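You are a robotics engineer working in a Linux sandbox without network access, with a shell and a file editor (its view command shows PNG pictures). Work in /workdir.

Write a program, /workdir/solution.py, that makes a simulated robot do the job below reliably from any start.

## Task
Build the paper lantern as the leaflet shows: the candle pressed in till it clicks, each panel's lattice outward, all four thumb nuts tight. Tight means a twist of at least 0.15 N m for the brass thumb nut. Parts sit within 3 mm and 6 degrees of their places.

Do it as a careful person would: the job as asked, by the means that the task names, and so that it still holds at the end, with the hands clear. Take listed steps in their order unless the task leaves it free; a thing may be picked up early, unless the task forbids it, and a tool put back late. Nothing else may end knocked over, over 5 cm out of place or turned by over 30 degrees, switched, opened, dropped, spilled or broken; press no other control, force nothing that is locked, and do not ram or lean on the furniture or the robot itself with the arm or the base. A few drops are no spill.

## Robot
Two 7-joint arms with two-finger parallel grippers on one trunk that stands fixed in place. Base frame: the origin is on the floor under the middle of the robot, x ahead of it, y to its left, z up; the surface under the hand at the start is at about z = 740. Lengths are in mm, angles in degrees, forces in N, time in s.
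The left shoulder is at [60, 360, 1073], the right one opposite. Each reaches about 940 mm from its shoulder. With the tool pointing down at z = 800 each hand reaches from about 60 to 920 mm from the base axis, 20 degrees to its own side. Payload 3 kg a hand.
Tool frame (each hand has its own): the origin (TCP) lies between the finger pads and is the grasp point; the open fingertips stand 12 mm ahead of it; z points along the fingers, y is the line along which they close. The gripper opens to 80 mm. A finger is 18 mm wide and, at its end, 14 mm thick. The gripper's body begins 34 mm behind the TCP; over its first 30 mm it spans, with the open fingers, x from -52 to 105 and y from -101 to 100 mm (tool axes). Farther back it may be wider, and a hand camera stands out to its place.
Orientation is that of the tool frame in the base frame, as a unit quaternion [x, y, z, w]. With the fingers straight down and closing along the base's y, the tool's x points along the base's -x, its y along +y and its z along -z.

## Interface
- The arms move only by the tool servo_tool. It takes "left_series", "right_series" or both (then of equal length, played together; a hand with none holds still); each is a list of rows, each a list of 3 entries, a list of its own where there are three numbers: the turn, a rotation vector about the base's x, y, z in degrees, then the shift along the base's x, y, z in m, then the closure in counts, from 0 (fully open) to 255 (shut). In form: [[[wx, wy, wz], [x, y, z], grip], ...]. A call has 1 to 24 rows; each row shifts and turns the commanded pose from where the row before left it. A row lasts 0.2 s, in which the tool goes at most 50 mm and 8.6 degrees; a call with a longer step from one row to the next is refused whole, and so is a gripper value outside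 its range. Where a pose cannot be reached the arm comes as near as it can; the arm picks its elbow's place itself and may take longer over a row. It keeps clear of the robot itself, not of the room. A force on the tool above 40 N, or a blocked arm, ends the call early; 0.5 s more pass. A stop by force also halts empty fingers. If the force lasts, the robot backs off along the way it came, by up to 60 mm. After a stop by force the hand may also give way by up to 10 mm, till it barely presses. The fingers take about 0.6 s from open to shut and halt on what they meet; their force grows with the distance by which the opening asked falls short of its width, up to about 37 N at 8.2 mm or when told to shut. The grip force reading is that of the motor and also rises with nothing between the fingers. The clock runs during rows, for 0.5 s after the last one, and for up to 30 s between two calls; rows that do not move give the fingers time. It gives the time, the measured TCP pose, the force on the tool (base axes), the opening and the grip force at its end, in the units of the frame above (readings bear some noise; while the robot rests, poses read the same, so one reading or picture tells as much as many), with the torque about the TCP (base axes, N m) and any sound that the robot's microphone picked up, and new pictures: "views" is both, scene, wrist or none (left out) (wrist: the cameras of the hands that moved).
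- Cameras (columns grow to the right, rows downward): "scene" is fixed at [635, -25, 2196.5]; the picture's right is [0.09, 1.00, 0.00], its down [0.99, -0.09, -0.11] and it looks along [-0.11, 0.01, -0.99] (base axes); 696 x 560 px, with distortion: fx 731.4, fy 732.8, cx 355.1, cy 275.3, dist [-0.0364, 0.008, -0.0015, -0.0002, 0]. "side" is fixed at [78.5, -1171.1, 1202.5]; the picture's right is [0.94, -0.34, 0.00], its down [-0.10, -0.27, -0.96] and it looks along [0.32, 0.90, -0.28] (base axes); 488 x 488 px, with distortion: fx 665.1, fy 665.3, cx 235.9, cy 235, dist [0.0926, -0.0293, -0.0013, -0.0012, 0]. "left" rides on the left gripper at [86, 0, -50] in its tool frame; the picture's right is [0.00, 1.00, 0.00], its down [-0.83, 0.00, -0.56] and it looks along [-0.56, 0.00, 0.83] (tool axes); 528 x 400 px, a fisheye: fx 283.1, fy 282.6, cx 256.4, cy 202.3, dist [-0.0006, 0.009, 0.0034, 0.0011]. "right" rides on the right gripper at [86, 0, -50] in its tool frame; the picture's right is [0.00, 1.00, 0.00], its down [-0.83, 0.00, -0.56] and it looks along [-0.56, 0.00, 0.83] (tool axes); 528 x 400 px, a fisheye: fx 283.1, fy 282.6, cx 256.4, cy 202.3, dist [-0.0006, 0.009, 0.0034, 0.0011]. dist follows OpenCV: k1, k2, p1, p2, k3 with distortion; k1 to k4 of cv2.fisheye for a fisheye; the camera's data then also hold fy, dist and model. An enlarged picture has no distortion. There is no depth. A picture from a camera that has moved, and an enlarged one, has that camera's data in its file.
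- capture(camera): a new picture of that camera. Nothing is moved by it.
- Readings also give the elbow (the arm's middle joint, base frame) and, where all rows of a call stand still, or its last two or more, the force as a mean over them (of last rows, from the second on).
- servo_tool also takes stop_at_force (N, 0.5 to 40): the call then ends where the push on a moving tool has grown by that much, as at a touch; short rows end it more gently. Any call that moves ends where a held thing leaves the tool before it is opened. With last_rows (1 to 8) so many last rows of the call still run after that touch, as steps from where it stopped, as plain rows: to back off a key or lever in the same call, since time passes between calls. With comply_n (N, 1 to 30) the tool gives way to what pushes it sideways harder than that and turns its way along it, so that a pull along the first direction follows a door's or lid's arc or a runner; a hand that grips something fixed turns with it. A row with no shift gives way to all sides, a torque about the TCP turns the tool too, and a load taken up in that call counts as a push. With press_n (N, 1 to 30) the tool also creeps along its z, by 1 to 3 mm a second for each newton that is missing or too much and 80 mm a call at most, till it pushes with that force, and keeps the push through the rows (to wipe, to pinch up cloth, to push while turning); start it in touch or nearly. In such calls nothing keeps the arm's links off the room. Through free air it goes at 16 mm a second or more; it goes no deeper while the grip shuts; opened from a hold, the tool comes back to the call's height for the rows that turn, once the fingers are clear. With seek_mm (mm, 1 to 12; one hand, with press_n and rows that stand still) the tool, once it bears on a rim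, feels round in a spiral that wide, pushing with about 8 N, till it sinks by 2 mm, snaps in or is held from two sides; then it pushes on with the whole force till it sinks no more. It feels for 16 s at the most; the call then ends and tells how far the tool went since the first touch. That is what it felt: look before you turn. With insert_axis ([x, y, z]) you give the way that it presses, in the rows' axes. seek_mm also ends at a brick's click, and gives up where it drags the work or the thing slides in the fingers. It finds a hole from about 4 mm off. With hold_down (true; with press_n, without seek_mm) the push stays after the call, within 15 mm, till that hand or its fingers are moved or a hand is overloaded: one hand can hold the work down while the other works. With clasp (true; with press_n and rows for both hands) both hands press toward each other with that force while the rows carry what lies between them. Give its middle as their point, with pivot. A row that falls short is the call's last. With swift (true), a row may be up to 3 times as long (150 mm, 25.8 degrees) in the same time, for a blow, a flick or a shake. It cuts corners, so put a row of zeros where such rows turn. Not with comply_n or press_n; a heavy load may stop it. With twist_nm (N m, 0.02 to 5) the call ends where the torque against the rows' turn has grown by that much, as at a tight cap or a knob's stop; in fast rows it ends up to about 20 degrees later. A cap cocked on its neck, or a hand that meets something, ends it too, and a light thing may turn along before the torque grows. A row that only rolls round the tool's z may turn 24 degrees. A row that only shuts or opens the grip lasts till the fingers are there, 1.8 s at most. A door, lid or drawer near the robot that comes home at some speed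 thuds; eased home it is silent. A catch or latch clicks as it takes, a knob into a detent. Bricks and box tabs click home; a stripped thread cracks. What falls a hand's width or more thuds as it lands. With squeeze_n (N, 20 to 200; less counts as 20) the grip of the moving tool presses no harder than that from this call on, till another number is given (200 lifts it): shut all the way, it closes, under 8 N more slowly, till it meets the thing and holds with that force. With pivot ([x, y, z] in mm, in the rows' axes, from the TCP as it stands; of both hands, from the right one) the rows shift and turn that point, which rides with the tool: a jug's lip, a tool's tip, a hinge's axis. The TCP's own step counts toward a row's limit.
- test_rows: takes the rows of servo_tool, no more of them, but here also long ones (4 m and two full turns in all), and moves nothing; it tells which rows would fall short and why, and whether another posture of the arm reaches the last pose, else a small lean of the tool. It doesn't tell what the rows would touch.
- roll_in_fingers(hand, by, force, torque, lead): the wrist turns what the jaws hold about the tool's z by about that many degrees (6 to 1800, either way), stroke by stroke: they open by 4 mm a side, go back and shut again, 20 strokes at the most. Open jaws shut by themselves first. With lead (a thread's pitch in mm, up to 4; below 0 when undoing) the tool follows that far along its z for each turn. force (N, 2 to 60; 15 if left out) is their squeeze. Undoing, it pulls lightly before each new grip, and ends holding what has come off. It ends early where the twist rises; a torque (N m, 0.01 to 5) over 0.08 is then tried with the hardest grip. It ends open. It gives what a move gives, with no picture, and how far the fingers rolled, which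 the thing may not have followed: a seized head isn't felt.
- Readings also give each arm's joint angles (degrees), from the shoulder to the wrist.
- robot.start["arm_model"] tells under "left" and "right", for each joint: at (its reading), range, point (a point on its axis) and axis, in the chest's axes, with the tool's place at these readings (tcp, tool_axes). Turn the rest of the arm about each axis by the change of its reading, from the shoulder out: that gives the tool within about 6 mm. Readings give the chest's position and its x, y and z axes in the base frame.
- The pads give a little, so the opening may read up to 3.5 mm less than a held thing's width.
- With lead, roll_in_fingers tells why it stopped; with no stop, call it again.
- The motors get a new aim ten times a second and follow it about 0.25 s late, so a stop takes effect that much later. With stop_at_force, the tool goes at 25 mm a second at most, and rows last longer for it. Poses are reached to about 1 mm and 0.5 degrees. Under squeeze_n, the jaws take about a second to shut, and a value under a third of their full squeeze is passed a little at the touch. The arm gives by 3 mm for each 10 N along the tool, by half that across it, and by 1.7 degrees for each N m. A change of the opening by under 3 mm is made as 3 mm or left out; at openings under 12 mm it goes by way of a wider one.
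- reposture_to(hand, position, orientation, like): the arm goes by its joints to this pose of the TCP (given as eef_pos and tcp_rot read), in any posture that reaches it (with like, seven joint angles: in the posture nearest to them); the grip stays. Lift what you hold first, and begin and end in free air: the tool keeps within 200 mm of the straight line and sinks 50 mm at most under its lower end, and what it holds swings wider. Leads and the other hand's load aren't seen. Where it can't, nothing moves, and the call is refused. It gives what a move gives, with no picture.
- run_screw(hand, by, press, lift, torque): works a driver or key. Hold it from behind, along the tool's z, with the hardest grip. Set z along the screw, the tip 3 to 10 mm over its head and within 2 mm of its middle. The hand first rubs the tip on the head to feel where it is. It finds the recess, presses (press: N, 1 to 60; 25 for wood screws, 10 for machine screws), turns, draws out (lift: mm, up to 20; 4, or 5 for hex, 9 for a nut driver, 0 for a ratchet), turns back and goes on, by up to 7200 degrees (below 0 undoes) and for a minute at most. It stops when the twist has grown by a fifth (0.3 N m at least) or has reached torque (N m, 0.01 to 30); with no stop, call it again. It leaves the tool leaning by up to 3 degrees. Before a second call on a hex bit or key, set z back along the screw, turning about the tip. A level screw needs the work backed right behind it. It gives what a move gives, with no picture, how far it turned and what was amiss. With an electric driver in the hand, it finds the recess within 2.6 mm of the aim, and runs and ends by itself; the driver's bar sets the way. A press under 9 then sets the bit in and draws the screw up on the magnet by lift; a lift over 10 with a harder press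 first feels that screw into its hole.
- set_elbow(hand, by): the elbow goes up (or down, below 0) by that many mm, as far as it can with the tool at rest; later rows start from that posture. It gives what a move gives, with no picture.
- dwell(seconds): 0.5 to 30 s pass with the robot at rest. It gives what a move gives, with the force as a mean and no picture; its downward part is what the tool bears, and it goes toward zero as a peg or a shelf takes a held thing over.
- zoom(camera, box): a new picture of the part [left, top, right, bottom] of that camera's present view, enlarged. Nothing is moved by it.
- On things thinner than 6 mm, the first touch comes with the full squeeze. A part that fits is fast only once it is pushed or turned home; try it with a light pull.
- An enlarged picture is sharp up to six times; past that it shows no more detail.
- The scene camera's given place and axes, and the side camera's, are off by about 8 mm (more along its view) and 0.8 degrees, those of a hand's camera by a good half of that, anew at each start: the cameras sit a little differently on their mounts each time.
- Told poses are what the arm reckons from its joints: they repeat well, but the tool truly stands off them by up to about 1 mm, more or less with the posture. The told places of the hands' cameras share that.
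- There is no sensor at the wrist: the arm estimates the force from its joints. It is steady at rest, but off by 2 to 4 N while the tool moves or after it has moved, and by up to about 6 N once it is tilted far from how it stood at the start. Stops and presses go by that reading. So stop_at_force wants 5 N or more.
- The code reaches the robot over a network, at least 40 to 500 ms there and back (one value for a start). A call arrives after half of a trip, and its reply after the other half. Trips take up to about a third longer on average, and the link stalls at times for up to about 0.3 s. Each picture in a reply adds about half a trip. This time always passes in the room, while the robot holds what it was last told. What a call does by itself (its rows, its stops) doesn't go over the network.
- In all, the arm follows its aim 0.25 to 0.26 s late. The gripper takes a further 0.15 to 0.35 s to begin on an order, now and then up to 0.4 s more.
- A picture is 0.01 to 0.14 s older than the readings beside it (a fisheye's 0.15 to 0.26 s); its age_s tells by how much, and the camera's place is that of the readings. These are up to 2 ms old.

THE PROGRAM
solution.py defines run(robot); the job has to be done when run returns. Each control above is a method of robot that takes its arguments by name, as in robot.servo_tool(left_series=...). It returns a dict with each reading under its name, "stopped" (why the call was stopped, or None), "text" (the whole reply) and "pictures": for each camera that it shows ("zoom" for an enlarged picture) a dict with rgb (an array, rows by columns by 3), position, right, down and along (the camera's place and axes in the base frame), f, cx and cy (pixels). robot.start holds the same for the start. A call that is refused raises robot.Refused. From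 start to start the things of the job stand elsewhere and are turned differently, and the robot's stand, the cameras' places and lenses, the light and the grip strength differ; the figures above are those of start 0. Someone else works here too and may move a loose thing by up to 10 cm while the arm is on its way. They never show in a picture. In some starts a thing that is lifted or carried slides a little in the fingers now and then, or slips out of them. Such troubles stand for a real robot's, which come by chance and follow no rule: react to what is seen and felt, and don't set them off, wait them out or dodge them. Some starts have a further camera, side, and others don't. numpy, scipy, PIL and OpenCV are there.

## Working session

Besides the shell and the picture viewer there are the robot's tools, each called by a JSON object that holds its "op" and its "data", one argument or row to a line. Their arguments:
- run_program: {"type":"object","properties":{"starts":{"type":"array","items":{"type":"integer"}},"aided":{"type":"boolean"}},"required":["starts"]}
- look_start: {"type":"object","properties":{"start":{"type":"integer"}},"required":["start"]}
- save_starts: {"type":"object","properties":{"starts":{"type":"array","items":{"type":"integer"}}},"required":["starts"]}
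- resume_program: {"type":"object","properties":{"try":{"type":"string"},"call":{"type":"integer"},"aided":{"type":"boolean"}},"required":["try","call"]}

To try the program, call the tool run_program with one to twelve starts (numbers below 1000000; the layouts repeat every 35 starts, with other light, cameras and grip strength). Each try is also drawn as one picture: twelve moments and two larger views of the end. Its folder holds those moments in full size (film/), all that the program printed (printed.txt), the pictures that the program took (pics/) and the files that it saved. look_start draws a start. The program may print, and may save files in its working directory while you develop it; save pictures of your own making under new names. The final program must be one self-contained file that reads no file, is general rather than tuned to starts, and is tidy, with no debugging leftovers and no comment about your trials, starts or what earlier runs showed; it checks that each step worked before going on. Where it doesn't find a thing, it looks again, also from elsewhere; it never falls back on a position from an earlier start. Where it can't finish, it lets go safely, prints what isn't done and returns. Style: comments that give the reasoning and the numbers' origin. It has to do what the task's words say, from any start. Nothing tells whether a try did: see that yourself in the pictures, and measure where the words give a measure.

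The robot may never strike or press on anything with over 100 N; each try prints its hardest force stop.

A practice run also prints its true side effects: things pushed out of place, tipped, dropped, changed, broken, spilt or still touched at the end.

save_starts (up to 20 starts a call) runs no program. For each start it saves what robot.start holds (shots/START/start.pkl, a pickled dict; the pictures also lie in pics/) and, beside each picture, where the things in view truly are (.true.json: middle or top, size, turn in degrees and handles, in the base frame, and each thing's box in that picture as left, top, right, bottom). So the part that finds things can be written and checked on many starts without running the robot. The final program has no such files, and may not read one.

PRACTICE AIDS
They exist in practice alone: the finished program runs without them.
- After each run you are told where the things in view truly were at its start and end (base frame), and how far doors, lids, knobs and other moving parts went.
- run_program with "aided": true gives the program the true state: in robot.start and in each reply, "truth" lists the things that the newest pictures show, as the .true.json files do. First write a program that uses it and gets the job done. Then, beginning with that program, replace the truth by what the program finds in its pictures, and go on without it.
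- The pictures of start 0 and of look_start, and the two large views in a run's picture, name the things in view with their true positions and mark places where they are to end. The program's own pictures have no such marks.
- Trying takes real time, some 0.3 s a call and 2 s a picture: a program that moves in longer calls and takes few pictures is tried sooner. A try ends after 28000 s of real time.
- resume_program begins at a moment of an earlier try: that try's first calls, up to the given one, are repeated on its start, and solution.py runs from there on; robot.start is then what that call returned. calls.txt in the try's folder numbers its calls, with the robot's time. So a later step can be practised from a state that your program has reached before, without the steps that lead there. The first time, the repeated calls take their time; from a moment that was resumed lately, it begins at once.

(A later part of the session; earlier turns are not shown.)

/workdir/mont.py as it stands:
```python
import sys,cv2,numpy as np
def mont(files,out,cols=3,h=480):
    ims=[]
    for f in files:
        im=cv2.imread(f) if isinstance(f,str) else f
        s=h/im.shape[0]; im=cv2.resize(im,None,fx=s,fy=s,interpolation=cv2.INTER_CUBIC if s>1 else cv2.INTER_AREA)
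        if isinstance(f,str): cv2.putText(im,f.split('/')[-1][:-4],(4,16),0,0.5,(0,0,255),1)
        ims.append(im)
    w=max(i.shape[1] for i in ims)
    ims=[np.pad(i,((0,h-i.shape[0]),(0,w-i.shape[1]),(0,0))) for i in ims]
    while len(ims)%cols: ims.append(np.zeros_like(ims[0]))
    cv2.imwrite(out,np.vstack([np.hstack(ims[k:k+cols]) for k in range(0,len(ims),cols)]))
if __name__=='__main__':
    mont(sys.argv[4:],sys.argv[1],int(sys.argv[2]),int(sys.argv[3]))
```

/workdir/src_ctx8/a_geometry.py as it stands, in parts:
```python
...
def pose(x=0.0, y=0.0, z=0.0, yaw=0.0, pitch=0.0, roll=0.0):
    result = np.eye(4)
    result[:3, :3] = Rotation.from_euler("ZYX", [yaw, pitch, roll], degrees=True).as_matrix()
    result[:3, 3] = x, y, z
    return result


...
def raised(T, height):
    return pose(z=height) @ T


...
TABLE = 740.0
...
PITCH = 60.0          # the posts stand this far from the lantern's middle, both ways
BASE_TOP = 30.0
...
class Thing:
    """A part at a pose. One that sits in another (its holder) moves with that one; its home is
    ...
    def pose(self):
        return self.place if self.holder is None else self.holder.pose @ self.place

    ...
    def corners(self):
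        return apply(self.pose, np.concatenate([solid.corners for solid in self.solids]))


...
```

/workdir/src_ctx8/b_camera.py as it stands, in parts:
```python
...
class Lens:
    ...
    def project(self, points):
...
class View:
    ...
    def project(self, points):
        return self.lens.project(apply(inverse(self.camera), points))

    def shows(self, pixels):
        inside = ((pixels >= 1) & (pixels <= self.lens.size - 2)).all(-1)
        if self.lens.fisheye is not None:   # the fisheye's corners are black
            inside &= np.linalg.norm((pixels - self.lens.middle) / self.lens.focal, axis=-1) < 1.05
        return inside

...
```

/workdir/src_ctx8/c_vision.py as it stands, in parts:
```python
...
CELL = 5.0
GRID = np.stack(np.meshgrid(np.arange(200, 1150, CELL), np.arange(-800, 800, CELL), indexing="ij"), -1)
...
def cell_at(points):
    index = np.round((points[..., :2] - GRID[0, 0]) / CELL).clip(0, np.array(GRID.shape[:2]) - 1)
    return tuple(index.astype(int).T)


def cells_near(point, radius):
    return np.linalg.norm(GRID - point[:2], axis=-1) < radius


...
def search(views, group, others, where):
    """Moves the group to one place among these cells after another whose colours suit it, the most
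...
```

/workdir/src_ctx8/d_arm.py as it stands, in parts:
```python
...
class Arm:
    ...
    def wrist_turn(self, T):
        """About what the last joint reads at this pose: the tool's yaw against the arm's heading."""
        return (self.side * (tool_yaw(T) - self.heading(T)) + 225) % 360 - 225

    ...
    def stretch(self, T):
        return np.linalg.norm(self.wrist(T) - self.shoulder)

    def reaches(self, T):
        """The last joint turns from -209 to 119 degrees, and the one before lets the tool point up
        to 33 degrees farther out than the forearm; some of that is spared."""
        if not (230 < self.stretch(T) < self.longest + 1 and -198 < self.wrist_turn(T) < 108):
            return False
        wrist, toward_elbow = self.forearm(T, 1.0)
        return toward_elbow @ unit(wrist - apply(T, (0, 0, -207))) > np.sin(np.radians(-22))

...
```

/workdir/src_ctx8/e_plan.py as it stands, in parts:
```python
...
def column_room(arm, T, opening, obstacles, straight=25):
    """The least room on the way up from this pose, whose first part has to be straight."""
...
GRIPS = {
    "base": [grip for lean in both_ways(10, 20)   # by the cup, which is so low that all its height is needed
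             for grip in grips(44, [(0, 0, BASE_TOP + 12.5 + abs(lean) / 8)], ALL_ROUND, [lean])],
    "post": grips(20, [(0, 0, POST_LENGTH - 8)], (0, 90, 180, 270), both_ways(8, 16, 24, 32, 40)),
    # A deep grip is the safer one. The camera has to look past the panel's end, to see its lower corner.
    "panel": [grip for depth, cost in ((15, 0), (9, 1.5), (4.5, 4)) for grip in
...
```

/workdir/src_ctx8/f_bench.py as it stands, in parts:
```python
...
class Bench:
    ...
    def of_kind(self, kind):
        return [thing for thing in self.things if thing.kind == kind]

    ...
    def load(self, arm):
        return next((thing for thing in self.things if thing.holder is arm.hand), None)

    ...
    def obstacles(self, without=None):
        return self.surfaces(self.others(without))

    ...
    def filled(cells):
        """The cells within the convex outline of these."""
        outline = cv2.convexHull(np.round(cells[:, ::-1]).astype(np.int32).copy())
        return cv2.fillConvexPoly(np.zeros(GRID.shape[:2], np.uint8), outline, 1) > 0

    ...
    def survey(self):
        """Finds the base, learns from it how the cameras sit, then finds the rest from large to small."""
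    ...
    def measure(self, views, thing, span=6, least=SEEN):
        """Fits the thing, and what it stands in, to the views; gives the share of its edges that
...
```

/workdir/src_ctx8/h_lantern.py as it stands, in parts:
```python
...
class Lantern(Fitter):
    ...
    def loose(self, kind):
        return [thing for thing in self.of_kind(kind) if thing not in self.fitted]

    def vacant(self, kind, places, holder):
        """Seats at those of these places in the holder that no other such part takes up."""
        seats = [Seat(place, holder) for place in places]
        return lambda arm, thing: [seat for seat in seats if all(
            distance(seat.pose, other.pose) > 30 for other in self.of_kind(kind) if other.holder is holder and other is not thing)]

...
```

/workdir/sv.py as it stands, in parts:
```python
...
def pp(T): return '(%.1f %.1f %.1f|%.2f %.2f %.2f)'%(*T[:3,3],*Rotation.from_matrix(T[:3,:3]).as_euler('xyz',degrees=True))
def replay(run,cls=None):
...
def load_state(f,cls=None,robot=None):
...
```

```bash
cd /workdir; cat > t_d4.py <<'E'
from sv import *
b=load_state('runs/035_start24/step359.pkl')
th,=b.loose('panel'); print(pp(th.pose), pp(b.base.pose))
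seats=b.vacant('panel',[pose(yaw=90 * k) @ pose(0, -PITCH, BASE_TOP) for k in range(4)],b.base)(None,th); s=seats[0]; print(pp(s.pose))
ob=b.obstacles(th); a=b.arms[1]
noclut=ob[len(b.clutter):]
for g in GRIPS['panel']:
    if g.cost<2.3:
        T=th.pose@g.place; E=s.pose@g.place
        print(a.name,pp(g.place),round(a.stretch(T)),round(a.wrist_turn(T)),a.reaches(T),a.reaches(raised(T,25)),round(column_room(a,T,g.opening,ob),1),round(column_room(a,T,g.opening,noclut),1),'|',round(a.stretch(E)),round(a.wrist_turn(E)),round(column_room(a,E,g.opening,ob,158),1))
c=b.clutter; d=np.linalg.norm(c[:,:2]-th.pose[:2,3],axis=1); print(c[np.argsort(d)[:5]])
E
python3 t_d4.py
```

```text
(800.0 130.4 748.0|-2.12 0.00 -88.14) (485.9 25.6 740.0|0.00 0.00 51.27)
(532.7 -11.9 770.0|0.00 0.00 51.27)
left (0.0 0.0 114.0|180.00 0.00 180.00) 698 -71 True True 0.0 132.4 | 514 89 3.2
left (0.0 0.0 114.0|180.00 -8.00 180.00) 708 -71 True True 0.0 128.0 | 515 89 0.0
left (0.0 0.0 114.0|180.00 8.00 180.00) 689 -71 True True 0.0 135.7 | 514 89 12.2
left (0.0 0.0 114.0|180.00 16.00 180.00) 682 -71 True True 0.0 139.3 | 516 89 13.3
left (0.0 0.0 114.0|180.00 0.00 -0.00) 698 109 False False 0.0 0.0 | 514 -91 3.5
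left (0.0 0.0 114.0|180.00 -8.00 -0.00) 689 109 False False 0.0 0.0 | 514 -91 0.0
left (0.0 0.0 114.0|180.00 8.00 -0.00) 708 109 False False 0.0 0.0 | 515 -91 13.0
left (0.0 0.0 114.0|180.00 16.00 -0.00) 719 109 False False 0.0 0.0 | 517 -91 13.5
left (-15.0 0.0 114.0|180.00 0.00 180.00) 693 -72 True True 0.0 139.5 | 514 91 14.1
left (-15.0 0.0 114.0|180.00 -8.00 180.00) 703 -72 True True 0.0 136.3 | 514 91 9.2
left (-15.0 0.0 114.0|180.00 8.00 180.00) 685 -72 True True 0.0 143.3 | 515 91 7.1
left (-15.0 0.0 114.0|180.00 0.00 -0.00) 693 108 True True 0.0 139.5 | 514 -89 3.0
left (-15.0 0.0 114.0|180.00 8.00 -0.00) 703 108 True True 0.0 136.3 | 514 -89 0.0
left (15.0 0.0 114.0|180.00 0.00 180.00) 703 -70 True True 0.0 126.7 | 514 88 3.0
left (15.0 0.0 114.0|180.00 8.00 180.00) 694 -70 True True 0.0 129.3 | 514 88 0.0
left (15.0 0.0 114.0|180.00 0.00 -0.00) 703 110 False False 0.0 0.0 | 514 -92 13.6
left (15.0 0.0 114.0|180.00 -8.00 -0.00) 694 110 False False 0.0 0.0 | 514 -92 9.7
left (15.0 0.0 114.0|180.00 8.00 -0.00) 714 110 False False 0.0 0.0 | 516 -92 6.6
left (-30.0 0.0 114.0|180.00 0.00 180.00) 689 -73 True True 0.0 147.9 | 514 92 5.0
left (-30.0 0.0 114.0|180.00 -8.00 180.00) 698 -73 True True 0.0 143.9 | 514 92 9.7
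left (-30.0 0.0 114.0|180.00 8.00 180.00) 681 -73 True True 0.0 152.0 | 516 92 0.9
left (30.0 0.0 114.0|180.00 0.00 -0.00) 708 111 False False 0.0 0.0 | 515 -93 5.0
left (30.0 0.0 114.0|180.00 -8.00 -0.00) 698 111 False False 0.0 0.0 | 514 -93 9.0
left (30.0 0.0 114.0|180.00 8.00 -0.00) 719 111 False False 0.0 0.0 | 517 -93 0.7
left (0.0 0.0 120.0|180.00 0.00 180.00) 698 -71 True True 0.0 133.1 | 514 89 9.1
left (0.0 0.0 120.0|180.00 0.00 -0.00) 698 109 False False 0.0 0.0 | 514 -91 9.2
left (-15.0 0.0 120.0|180.00 0.00 180.00) 694 -72 True True 0.0 140.2 | 514 91 17.6
left (-15.0 0.0 120.0|180.00 0.00 -0.00) 694 108 True True 0.0 140.2 | 514 -89 9.0
left (15.0 0.0 120.0|180.00 0.00 180.00) 703 -70 True True 0.0 127.4 | 514 88 9.0
left (15.0 0.0 120.0|180.00 0.00 -0.00) 703 110 False False 0.0 0.0 | 514 -92 17.2
[[845. 130. 750.]
 [845. 130. 850.]
 [845. 130. 770.]
 [845. 130. 830.]
 [845. 130. 810.]]
```

```bash
cd /workdir; cat > t_cl.py <<'E'
from sv import *
import glob
ims=[]
for run in sys.argv[1:]:
    f=sorted(glob.glob(f'runs/{run}/step*.pkl'),key=lambda f:int(f.split('step')[1][:-4]))[0]
    b=load_state(f)
    im=np.zeros((*GRID.shape[:2],3),np.uint8); im[b.table]=(60,110,60); im[b.field&b.table]=(70,150,70)
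    for t in b.things: im[b.filled((t.corners()[:,:2]-GRID[0,0])/CELL)]=(200,200,200)
    h=np.zeros(GRID.shape[:2]); np.maximum.at(h,cell_at(b.clutter),b.clutter[:,2]-740); h=ndimage.maximum_filter(h,2)
    im[h>0]=np.c_[0*h[h>0],h[h>0]*.9,255+0*h[h>0]]
    im=im[::-1,::-1].copy(); cv2.putText(im,run,(2,12),0,.4,(255,255,255)); ims.append(im)
while len(ims)%4: ims.append(0*ims[0])
cv2.imwrite('m.png',np.vstack([np.hstack(ims[i:i+4]) for i in range(0,len(ims),4)]))
E
python3 t_cl.py $(ls runs | grep ^035_)
```

```text
(no output)
```

View /workdir/m.png

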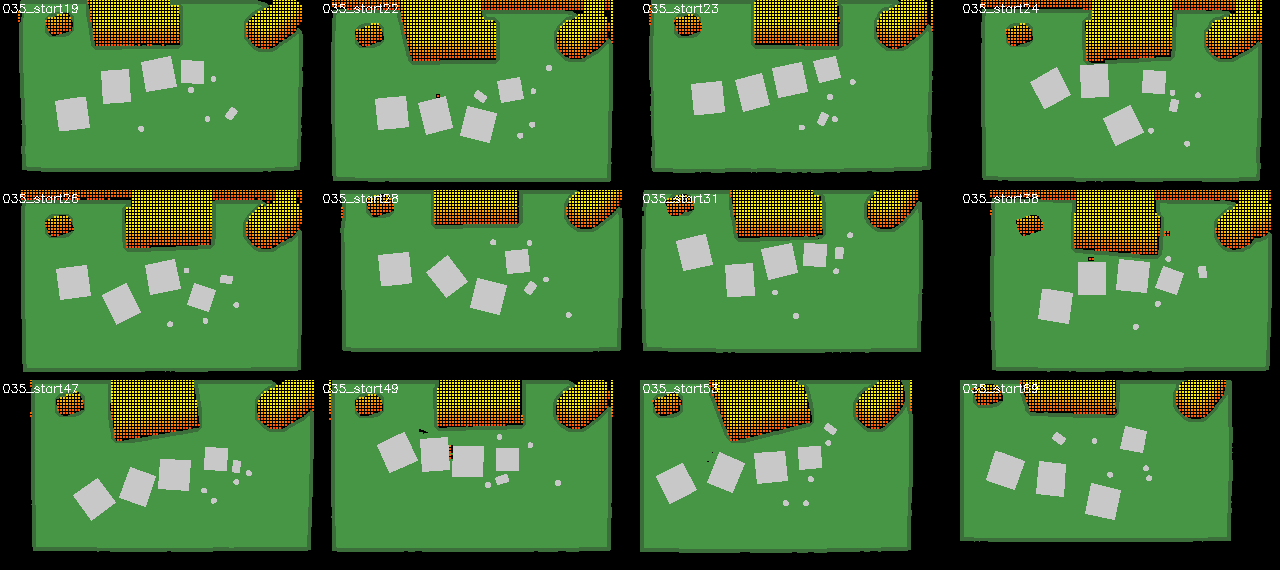

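```bash
cd /workdir; ls shots/24/pics | tr '\n' ' '; python3 - <<'E'
import json,glob
for s in (24,3,22):
  for f in glob.glob(f'shots/{s}/pics/*scene.true.json'):
    T=json.load(open(f))
    T=T if isinstance(T,list) else T.get('things',T)
    for t in T:
        if any(k in t['name'] for k in ('leaf','rack','stand','plant','cup','mug','pot')) : print(s,{k:v for k,v in t.items() if k!='box'})
E
python3 mont.py m.png 3 420 $(ls runs/035_start24/pics/*_left.png | sort -t/ -k4 -n | sed -n '2,4p')
```

```text
000_left.json 000_left.png 000_left.true.json 000_right.json 000_right.png 000_right.true.json 000_scene.json 000_scene.png 000_scene.true.json 000_side.json 000_side.png 000_side.true.json 24 {'name': 'post stand', 'centre': [737.0, -172.0, 754.0], 'size': [110.0, 110.0, 28.0], 'yaw': -91.0, 'tilt': 0, 'foot_top_z': [740.0, 768.0]}
3 {'name': 'panel stand', 'centre': [705.0, 137.0, 753.0], 'size': [135.0, 160.0, 26.0], 'yaw': -90.0, 'tilt': 0, 'foot_top_z': [740.0, 766.0]}
22 {'name': 'panel stand', 'centre': [571.0, 220.0, 753.0], 'size': [135.0, 160.0, 26.0], 'yaw': -76.0, 'tilt': 0, 'foot_top_z': [740.0, 766.0]}
```

View /workdir/m.png

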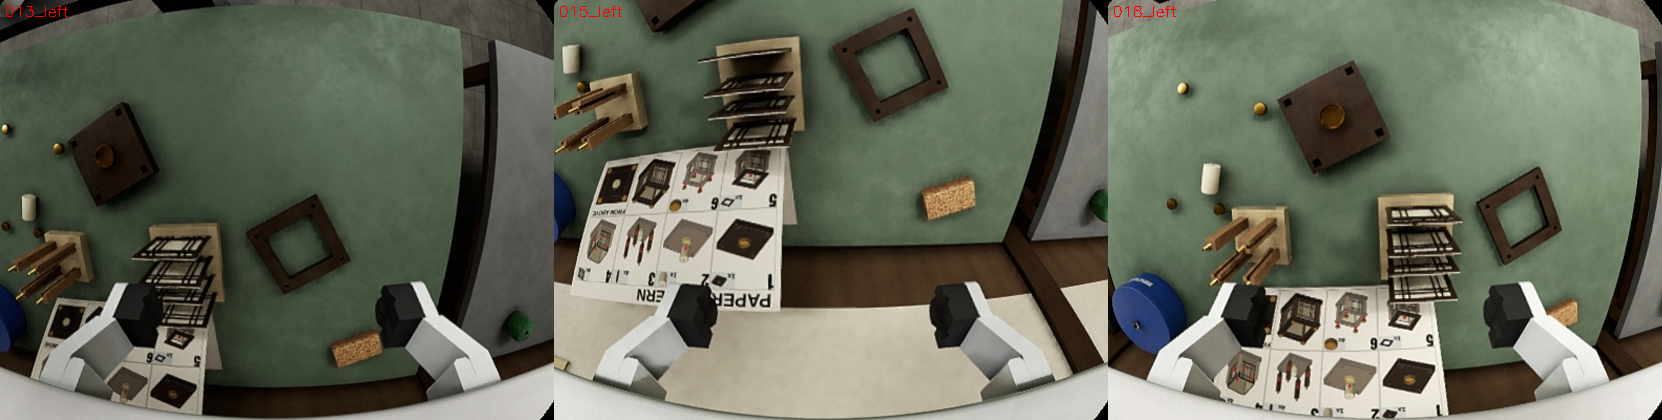

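```bash
cd /workdir; cat > t_n.py <<'E'
from sv import *
b=replay('035_start38'); b.survey()
p=np.array([921.,-242,740]); c=cell_at(p)
print('field',b.field[c],'table',b.table[c],[pp(t.pose) for t in b.of_kind('nut')])
ims=[]
for v in b.overview:
    u=v.project(p+[0,0,10]); print(u,v.shows(u))
    if v.shows(u):
        x,y=np.round(u).astype(int); im=np.pad(v.rgb,((40,40),(40,40),(0,0)))[y:y+80,x:x+80]
        ims.append(cv2.resize(np.clip(im,0,255).astype(np.uint8)[:,:,::-1],None,fx=3,fy=3))
cv2.imwrite('m.png',np.hstack(ims))
n=Thing('nut',pose(z=TABLE))
print([(round(s,2),pp(n.pose)) for s in search(b.overview,[n],b.things,cells_near(p,60))])
n.pose=pose(*p)
for a in b.arms: print(b.measure([v for v in b.overview if v.mount is a.mount],n,8,0.1),pp(n.pose))
E
python3 t_n.py
```

```text
field True table False ['(464.1 -81.2 740.0|0.00 0.00 0.90)', '(803.2 -244.3 740.0|0.00 0.00 -2.90)', '(578.8 -190.5 740.0|0.00 0.00 6.01)']
[280.66 323.88] True
[254.45 171.33] True
[178.88 301.35] True
[ 60.12 302.76] True
[ 58.13 175.66] True
[129.   295.48] True
[]
0.8333333333333334 (920.4 -242.7 740.0|0.00 0.00 -2.24)
0.18478260869565216 (919.2 -244.9 740.0|0.00 0.00 -2.19)
```

View /workdir/m.png

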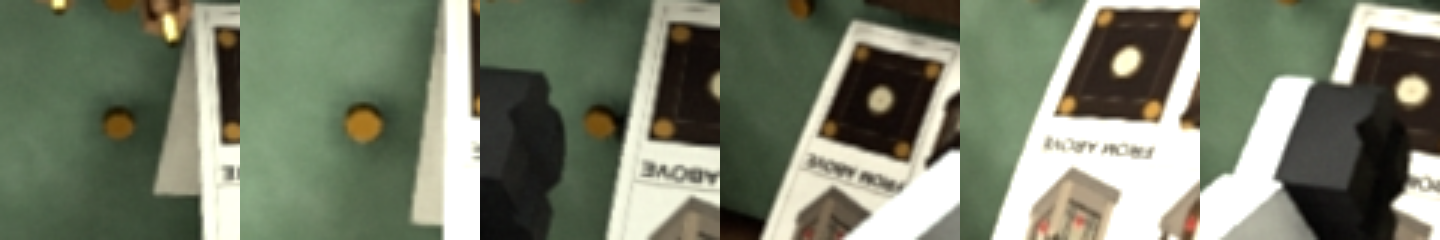

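```bash
cd /workdir; grep -h ' shut ' runs/035_*/log.txt | awk '{print $4, int($5/5)*5}' | sort -n | uniq -c | awk '{printf "%s×(%s,%s) ",$1,$2,$3}'; echo; grep -H -E 'touch.*(40|above|limit)' runs/035_*/log.txt | grep -v 'touch stopped in row [0-9]* (  F' | cut -c1-330 | head; for s in 19 23; do grep -n -B6 -A3 -E 'touch stopped in row.{3,6} stopped' runs/035_start$s/log.txt | cut -c1-250 | head -24; done
```

```text
1×(0.0,20) 2×(0.0,25) 1×(the,0) 1×(3.5,40) 1×(3.6,30) 1×(3.6,35) 2×(3.7,30) 3×(3.8,25) 1×(3.8,35) 2×(3.9,25) 3×(4.3,25) 3×(4.3,30) 5×(4.3,35) 3×(4.3,40) 5×(4.4,25) 4×(4.4,30) 4×(4.4,35) 6×(4.5,25) 3×(4.5,30) 8×(19.9,25) 7×(19.9,30) 5×(20.0,25) 4×(20.0,30) 14×(20.0,35) 3×(20.0,40) 5×(20.1,25) 3×(20.1,30) 1×(20.2,25) 1×(20.3,40) 2×(22.6,35) 5×(22.6,40) 3×(22.7,35) 13×(22.8,25) 7×(22.8,30) 3×(22.8,35) 4×(22.9,25) 6×(22.9,30) 4×(22.9,40) 3×(23.0,25) 7×(23.0,30) 1×(23.0,35) 10×(23.1,25) 9×(23.1,30) 1×(23.1,35) 8×(23.2,25) 5×(23.2,35) 1×(23.2,40) 1×(23.3,25) 1×(23.4,25) 1×(23.5,30) 1×(25.4,30) 1×(25.4,35) 1×(25.5,25) 2×(25.5,30) 1×(25.5,35) 1×(25.5,40) 2×(25.6,25) 1×(25.7,30) 1×(34.7,20) 3×(35.0,20) 1×(35.1,20) 1×(35.2,20) 2×(35.3,20) 3×(35.4,20) 1×(35.7,20) 3×(35.8,20) 2×(35.9,20) 1×(35.9,25) 1×(43.0,30) 1×(43.1,30) 2×(43.2,25) 1×(43.2,40) 2×(43.4,25) 1×(43.7,35) 2×(43.8,35) 1×(43.9,25) 2×(43.9,30) 1×(54.5,20) 2×(54.6,20) 
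runs/035_start19/log.txt:  49    106     touch stopped in row 5 ( stopped in row 5 (right hand): the force on the tool passed its limit at 40 N (the readings are from after the stop); the commanded pose is now the measured one F [0.2, 0.9, -0.5] T [-0.27, 0.2, -0.02] o 58.0
runs/035_start23/log.txt:  58    126       touch stopped in row 6 ( stopped in row 6 (left hand): the force on the tool passed its limit at 44 N (the readings are from after the stop); the commanded pose is now the measured one F [-2.8, 1.5, -1.2] T [-0.07, -0.64, 0.18] o 43.4
59-  42     74   choose_work_spot   => (450.0 -85.0 740.0|41.2 0.0 0.0)
60-  43     74   plan     => right base(776.0 3.9 740.0|9.9 0.0 0.0) grip(0.0 0.0 43.8|-135.0 10.0 -180.0)c1.2 seat(450.0 -85.0 740.0|41.2 0.0 0.0)
61-  46    100   fit 1 base:0.96 | base(-0.4 -0.4 -0.5|0.1 0.0 0.0) 
62-  46    100   > grasp  right base(775.7 3.5 740.0|10.0 0.0 0.0) grip(0.0 0.0 43.8|-135.0 10.0 -180.0)c1.2
63-  47    103     steer 1 miss [ 0.46  0.32 -0.75] lag [-1.34  0.31  0.52] q7 -18.3 -28 stretch 687
64-  48    103     fit 1 base:0.93 | base(0.1 -0.1 -0.1|-0.1 0.0 0.0) 
65:  49    106     touch stopped in row 5 ( stopped in row 5 (right hand): the force on the tool passed its limit at 40 N (the readings are from after the stop); the commanded pose is now the measured one F [0.2, 0.9, -0.5] T [-0.27, 0.2, -0.02] o 58
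66-  49    106     !! grasp the fingers met something on their way to the base
67-  50    109 joints [  7  54  34  58 -24  66 -20] [-44 -30  12 140   6  69 -36]
68-  50    109 > place_base 
68-  53    117   grasp => [0. 0. 1.]
69-  55    119   fit 1 base:0.93 | base(-0.1 0.2 -0.9|0.1 -0.2 -0.3) 
70-  55    119   gauge_load  left base(747.6 48.0 764.0|11.8 -0.1 -0.2) => 0.93
71-  55    119   > put  left base(747.6 48.0 764.0|11.8 -0.1 -0.2) seat(430.0 155.0 740.0|-29.0 0.0 0.0)
72-  55    119     > lower  left base(747.6 48.0 764.0|11.8 -0.1 -0.2) seat(430.0 155.0 740.0|-29.0 0.0 0.0) 0 0 False
73-  57    124       steer 1 miss [0.57 0.27 0.48] lag [ 0.13 -1.05 -0.15] q7 -13.1 -45 stretch 341
74:  58    126       touch stopped in row 6 ( stopped in row 6 (left hand): the force on the tool passed its limit at 44 N (the readings are from after the stop); the commanded pose is now the measured one F [-2.8, 1.5, -1.2] T [-0.07, -0.64, 0.18] o
75-  58    126       sink_to left (429.8 155.4 778.1|105.9 -0.3 180.0) 6 => 4.22
76-  58    126     lower => True
77-  58    126   > release  left base(429.7 155.1 739.2|-29.0 0.3 0.2) seat(430.0 155.0 740.0|-29.0 0.0 0.0)
```

```bash
cd /workdir; n=$(grep -n 'left its stud' runs/035_start26/log.txt | head -1 | cut -d: -f1); sed -n "$((n-16)),$((n+14))p" runs/035_start26/log.txt | cut -c1-200; grep -h -A8 '> press_candle' runs/035_*/log.txt | grep -E 'touch|STOP|sink' | cut -c1-170 | head -40
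```

```text
 599   1706       fit 2 nut:0.93 base:0.75 post:0.98 frame:0.84 | base(-0.7 -0.3 -0.5|0.1 0.0 0.0) post(-0.7 -0.6 -0.5|-0.3 -0.3 -0.0) frame(-0.2 -0.3 -0.5|0.0 0.0 0.0) nut(-0.1 -0.1 -0.0|-0.0 0.0 0.0
 599   1706       fit 2 stud:0.71 | stud(0.8 -0.6 0.0|0.0 0.0 0.0) 
 599   1706       line_up  right nut(420.3 -130.8 928.9|42.7 0.4 0.2) seat(420.8 -130.4 914.0|42.6 0.0 0.0) => True True
 605   1714       steer 6 miss [ 0.69 -0.61 -0.03] lag [ 0.28 -0.05  0.41] q7 -12.5 -10 stretch 351
 606   1716       touch stopped in row 4 (  F [0.5, 1.0, -2.2] T [-0.24, 0.04, 0.16] o 23.2
 606   1716       sink_to right (421.3 -129.8 928.9|-137.4 0.0 -180.0) 6 => 11.53
 608   1719       touch stopped in row 3 (  F [0.0, 0.0, -3.4] T [-0.05, 0.2, 0.0] o 23.0
 608   1719       sink_to right (421.3 -129.8 928.9|-137.4 0.0 -180.0) 6 => 11.63
 610   1721       touch stopped in row 3 (  F [0.2, 0.0, -2.4] T [-0.13, 0.1, 0.15] o 23.0
 610   1721       sink_to right (421.3 -129.8 928.9|-137.4 0.0 -180.0) 6 => 11.43
 612   1724       touch stopped in row 3 (  F [-1.8, -0.8, -2.2] T [-0.13, -0.15, 0.05] o 22.8
 612   1724       sink_to right (421.3 -129.8 928.9|-137.4 0.0 -180.0) 6 => 11.33
 612   1724       feel_for_stud  right  => 6.33
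 612   1724     lower => True
 612   1724   > tighten  right nut(420.8 -130.4 914.0|42.6 0.0 0.0)
 613   1745     roll the grip shut on nothing 110.0 2 [421.1, -127.1, 937.1] F [0.5, -0.8, -2.2] T [-0.03, 0.01, 0.17] thud
 613   1745     !! tighten the nut has left its stud
 615   1748 > look_for  nut(420.8 -130.4 0.0|0.0 0.0 0.0) 
 621   1760   fit 3 nut:0.06 base:0.94 post:0.56 post:0.71 post:0.65 panel:0.85 panel:0.02 frame:0.84 candle:0.09 nut:0.76 nut:0.75 nut:0.76 | base(0.4 -0.0 -1.5|-0.0 0.0 0.0) nut(0.7 0.9 -1.5|-0.0 0.
 621   1760   hunt   nut(509.5 -175.6 742.2|-9.6 -10.1 -12.4) (0.0 0.0 0.0|0.0 0.0 0.0)  True => 2.46
 621   1760   hunt   nut(508.6 -172.6 759.3|3.3 -4.1 177.6) (0.0 0.0 0.0|0.0 0.0 180.0)  True => 2.54
 621   1760   hunt   nut(502.0 -168.2 750.0|-27.8 71.7 4.8) (0.0 0.0 0.0|0.0 90.0 0.0)  True => 2.45
 621   1760   > identify  nut(508.6 -172.6 759.3|3.3 -4.1 177.6)
 627   1778     hunt   nut(509.2 -172.5 740.0|39.9 0.0 0.0) (0.0 0.0 0.0|0.0 0.0 0.0)  False => 2.51
 627   1778     fit 3 nut:0.49 | nut(1.2 -1.6 -0.2|-8.0 0.0 0.0) f627_11
 627   1778     hunt   nut(508.2 -172.0 757.0|10.3 0.0 180.0) (0.0 0.0 0.0|0.0 0.0 180.0)  False => 2.39
 627   1778     fit 3 nut:0.34 | nut(1.8 0.4 -0.0|-2.1 0.0 0.0) f627_12
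 627   1778     hunt   nut(501.2 -169.3 752.1|-31.5 90.0 0.0) (0.0 0.0 0.0|0.0 90.0 0.0)  False => 2.62
 627   1778     fit 3 nut:0.89 | nut(1.1 1.7 -0.7|0.0 0.0 -2.0) 
 627   1778   identify => True
 627   1778 look_for => True
 118    252     touch stopped in row 4 (  F [0.7, 1.6, 2.1] T [-0.21, -0.1, 0.06] o 10.3
 118    252     sink_to left (432.2 153.2 823.4|151.0 0.0 180.0) 12 => 17.19
 119    253     STOP stopped in row 3 (left hand): the force on the tool changed by as much as was asked; the commanded pose now lies on the row's line, as far along as t
 119    253     sink_to left (432.2 153.2 823.4|151.0 0.0 180.0) 20 => 16.39
 117    237     touch stopped in row 4 (  F [-0.2, 1.2, 1.5] T [-0.09, -0.03, 0.09] o 9.7
 117    237     sink_to left (483.6 26.4 823.5|141.8 0.0 180.0) 12 => 17.30
 118    238     STOP stopped in row 3 (left hand): the force on the tool passed its limit at 40 N (the readings are from after the stop); the commanded pose is now the me
 118    238     sink_to left (483.6 26.4 823.5|141.8 0.0 180.0) 20 => 16.20
 151    334     touch stopped in row 4 (  F [-0.1, -1.1, -0.1] T [0.04, -0.05, 0.15] o 10.4
 151    334     sink_to right (425.0 -44.7 823.5|-139.2 0.0 -180.0) 12 => 17.30
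 152    336     STOP stopped in row 3 (right hand): the force on the tool changed by as much as was asked; the commanded pose now lies on the row's line, as far along as 
 152    336     sink_to right (425.0 -44.7 823.5|-139.2 0.0 -180.0) 20 => 16.40
 153    288     touch stopped in row 5 (  F [0.7, -0.4, 1.5] T [0.13, -0.09, 0.07] o 9.5
 153    288     sink_to left (491.5 15.1 823.5|141.3 0.0 180.0) 12 => 17.10
 154    289     STOP stopped in row 4 (left hand): the force on the tool changed by as much as was asked; the commanded pose now lies on the row's line, as far along as t
 154    289     sink_to left (491.5 15.1 823.5|141.3 0.0 180.0) 20 => 16.10
 159    313     STOP stopped in row 5 (left hand): the force on the tool changed by as much as was asked; the commanded pose now lies on the row's line, as far along as t
 159    313     sink_to left (457.1 138.4 823.4|150.7 0.0 180.0) 12 => 16.50
 132    272     touch stopped in row 4 (  F [1.1, -1.1, 0.6] T [0.05, 0.03, 0.06] o 10.2
 132    272     sink_to left (445.9 48.4 823.5|141.1 0.0 -180.0) 12 => 17.41
 133    273     STOP stopped in row 3 (left hand): the force on the tool passed its limit at 40 N (the readings are from after the stop); the commanded pose is now the me
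 133    273     sink_to left (445.9 48.4 823.5|141.1 0.0 -180.0) 20 => 16.31
 151    301     touch stopped in row 4 (  F [-0.1, 1.3, 1.2] T [-0.14, -0.08, 0.11] o 9.9
 151    301     sink_to right (456.2 -104.9 823.5|-147.2 0.0 -180.0) 12 => 17.21
 152    302     STOP stopped in row 3 (right hand): the force on the tool changed by as much as was asked; the commanded pose now lies on the row's line, as far along as 
 152    302     sink_to right (456.2 -104.9 823.5|-147.2 0.0 -180.0) 20 => 16.51
 129    273     touch stopped in row 5 (  F [2.1, 2.0, 3.4] T [-0.06, 0.02, 0.05] o 10.5
 129    273     sink_to left (507.1 98.8 823.4|149.7 0.0 180.0) 12 => 17.05
 130    275     STOP stopped in row 4 (left hand): the force on the tool changed by as much as was asked; the commanded pose now lies on the row's line, as far along as t
 130    275     sink_to left (507.1 98.8 823.4|149.7 0.0 180.0) 20 => 15.85
 160    358     touch stopped in row 4 (  F [-0.9, -1.0, 2.3] T [0.15, -0.27, -0.06] o 9.9
 160    358     sink_to left (429.7 153.7 823.5|150.9 0.0 180.0) 12 => 17.00
 161    359     STOP stopped in row 3 (left hand): the force on the tool passed its limit at 51 N (the readings are from after the stop); the commanded pose is now the me
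 161    359     sink_to left (429.7 153.7 823.5|150.9 0.0 180.0) 20 => 16.10
 129    276     STOP stopped in row 5 (left hand): the force on the tool changed by as much as was asked; the commanded pose now lies on the row's line, as far along as t
 129    276     sink_to left (497.2 93.7 823.5|148.7 0.0 180.0) 12 => 16.34
```

```bash
cd /workdir; for f in runs/03[45]_*/log.txt; do awk '/line_up .* nut/{n=1} n&&/steer/{m=$0} n&&/sink_to/{split(m,a,"[][]"); printf "%s(%s) ", $NF, a[2]; n=0}' $f; done | sed 's/( */(/g; s/  */ /g' | tr ')' '\n' | awk -F'[( ]+' '{g=($1==""?$2:$1); print g}' | sort -n | tr '\n' ' '; echo; grep -h -B3 'feel_for_stud' runs/03[2345]_*/log.txt | grep -E 'feel' | cut -c1-80; grep -h -A3 'line_up .* nut' runs/035_*/log.txt | grep steer | awk '{print $4}' | sort | uniq -c
```

```text
 9.45 9.55 9.73 9.75 9.76 9.78 9.79 9.85 9.89 9.92 9.94 9.95 9.98 9.99 10.05 10.10 10.14 10.15 10.17 10.18 10.20 10.21 10.21 10.22 10.22 10.22 10.22 10.24 10.30 10.32 10.36 10.37 10.45 10.46 10.46 10.46 10.46 10.48 10.48 10.52 10.55 10.55 10.57 10.75 11.34 11.53 12.35 12.44 12.47 12.67 13.20 
  24    663   feel_for_stud  right (461.5 132.7 931.7|-97.4 0.0 -180.0) => None
 441    689       feel_for_stud  right (366.7 -73.5 932.1|-108.5 0.0 -180.0) => 
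 602   1477       feel_for_stud  left (414.1 73.2 932.7|118.7 0.0 180.0) => None
 440    942       feel_for_stud  right  => 5.17
 612   1724       feel_for_stud  right  => 6.33
 549   1239       feel_for_stud  right  => 5.25
 647   1618       feel_for_stud  right  => 5.24
      8 1
      3 2
      3 3
      2 4
      3 5
     17 6
```

```bash
cd /workdir; ls runs/035_start49/pics/*.png | sort -t/ -k4 -n | awk -F/ '{print $4}' | grep -n -E 'right' | tail -12 | tr '\n' ' '; L=$(ls runs/035_start49/pics/*.png | sort -t/ -k4 -n); i=$(echo "$L" | grep -n right | tail -4 | head -1 | cut -d: -f1); python3 mont.py m.png 6 220 $(echo "$L" | sed -n "$((i+1)),$((i+3))p") $(echo "$L" | tail -3)
```

```text
2:000_right.png 5:004_right.png 6:006_right.png 7:009_right.png 139:687_right.png 140:689_right.png 141:691_right.png 
```

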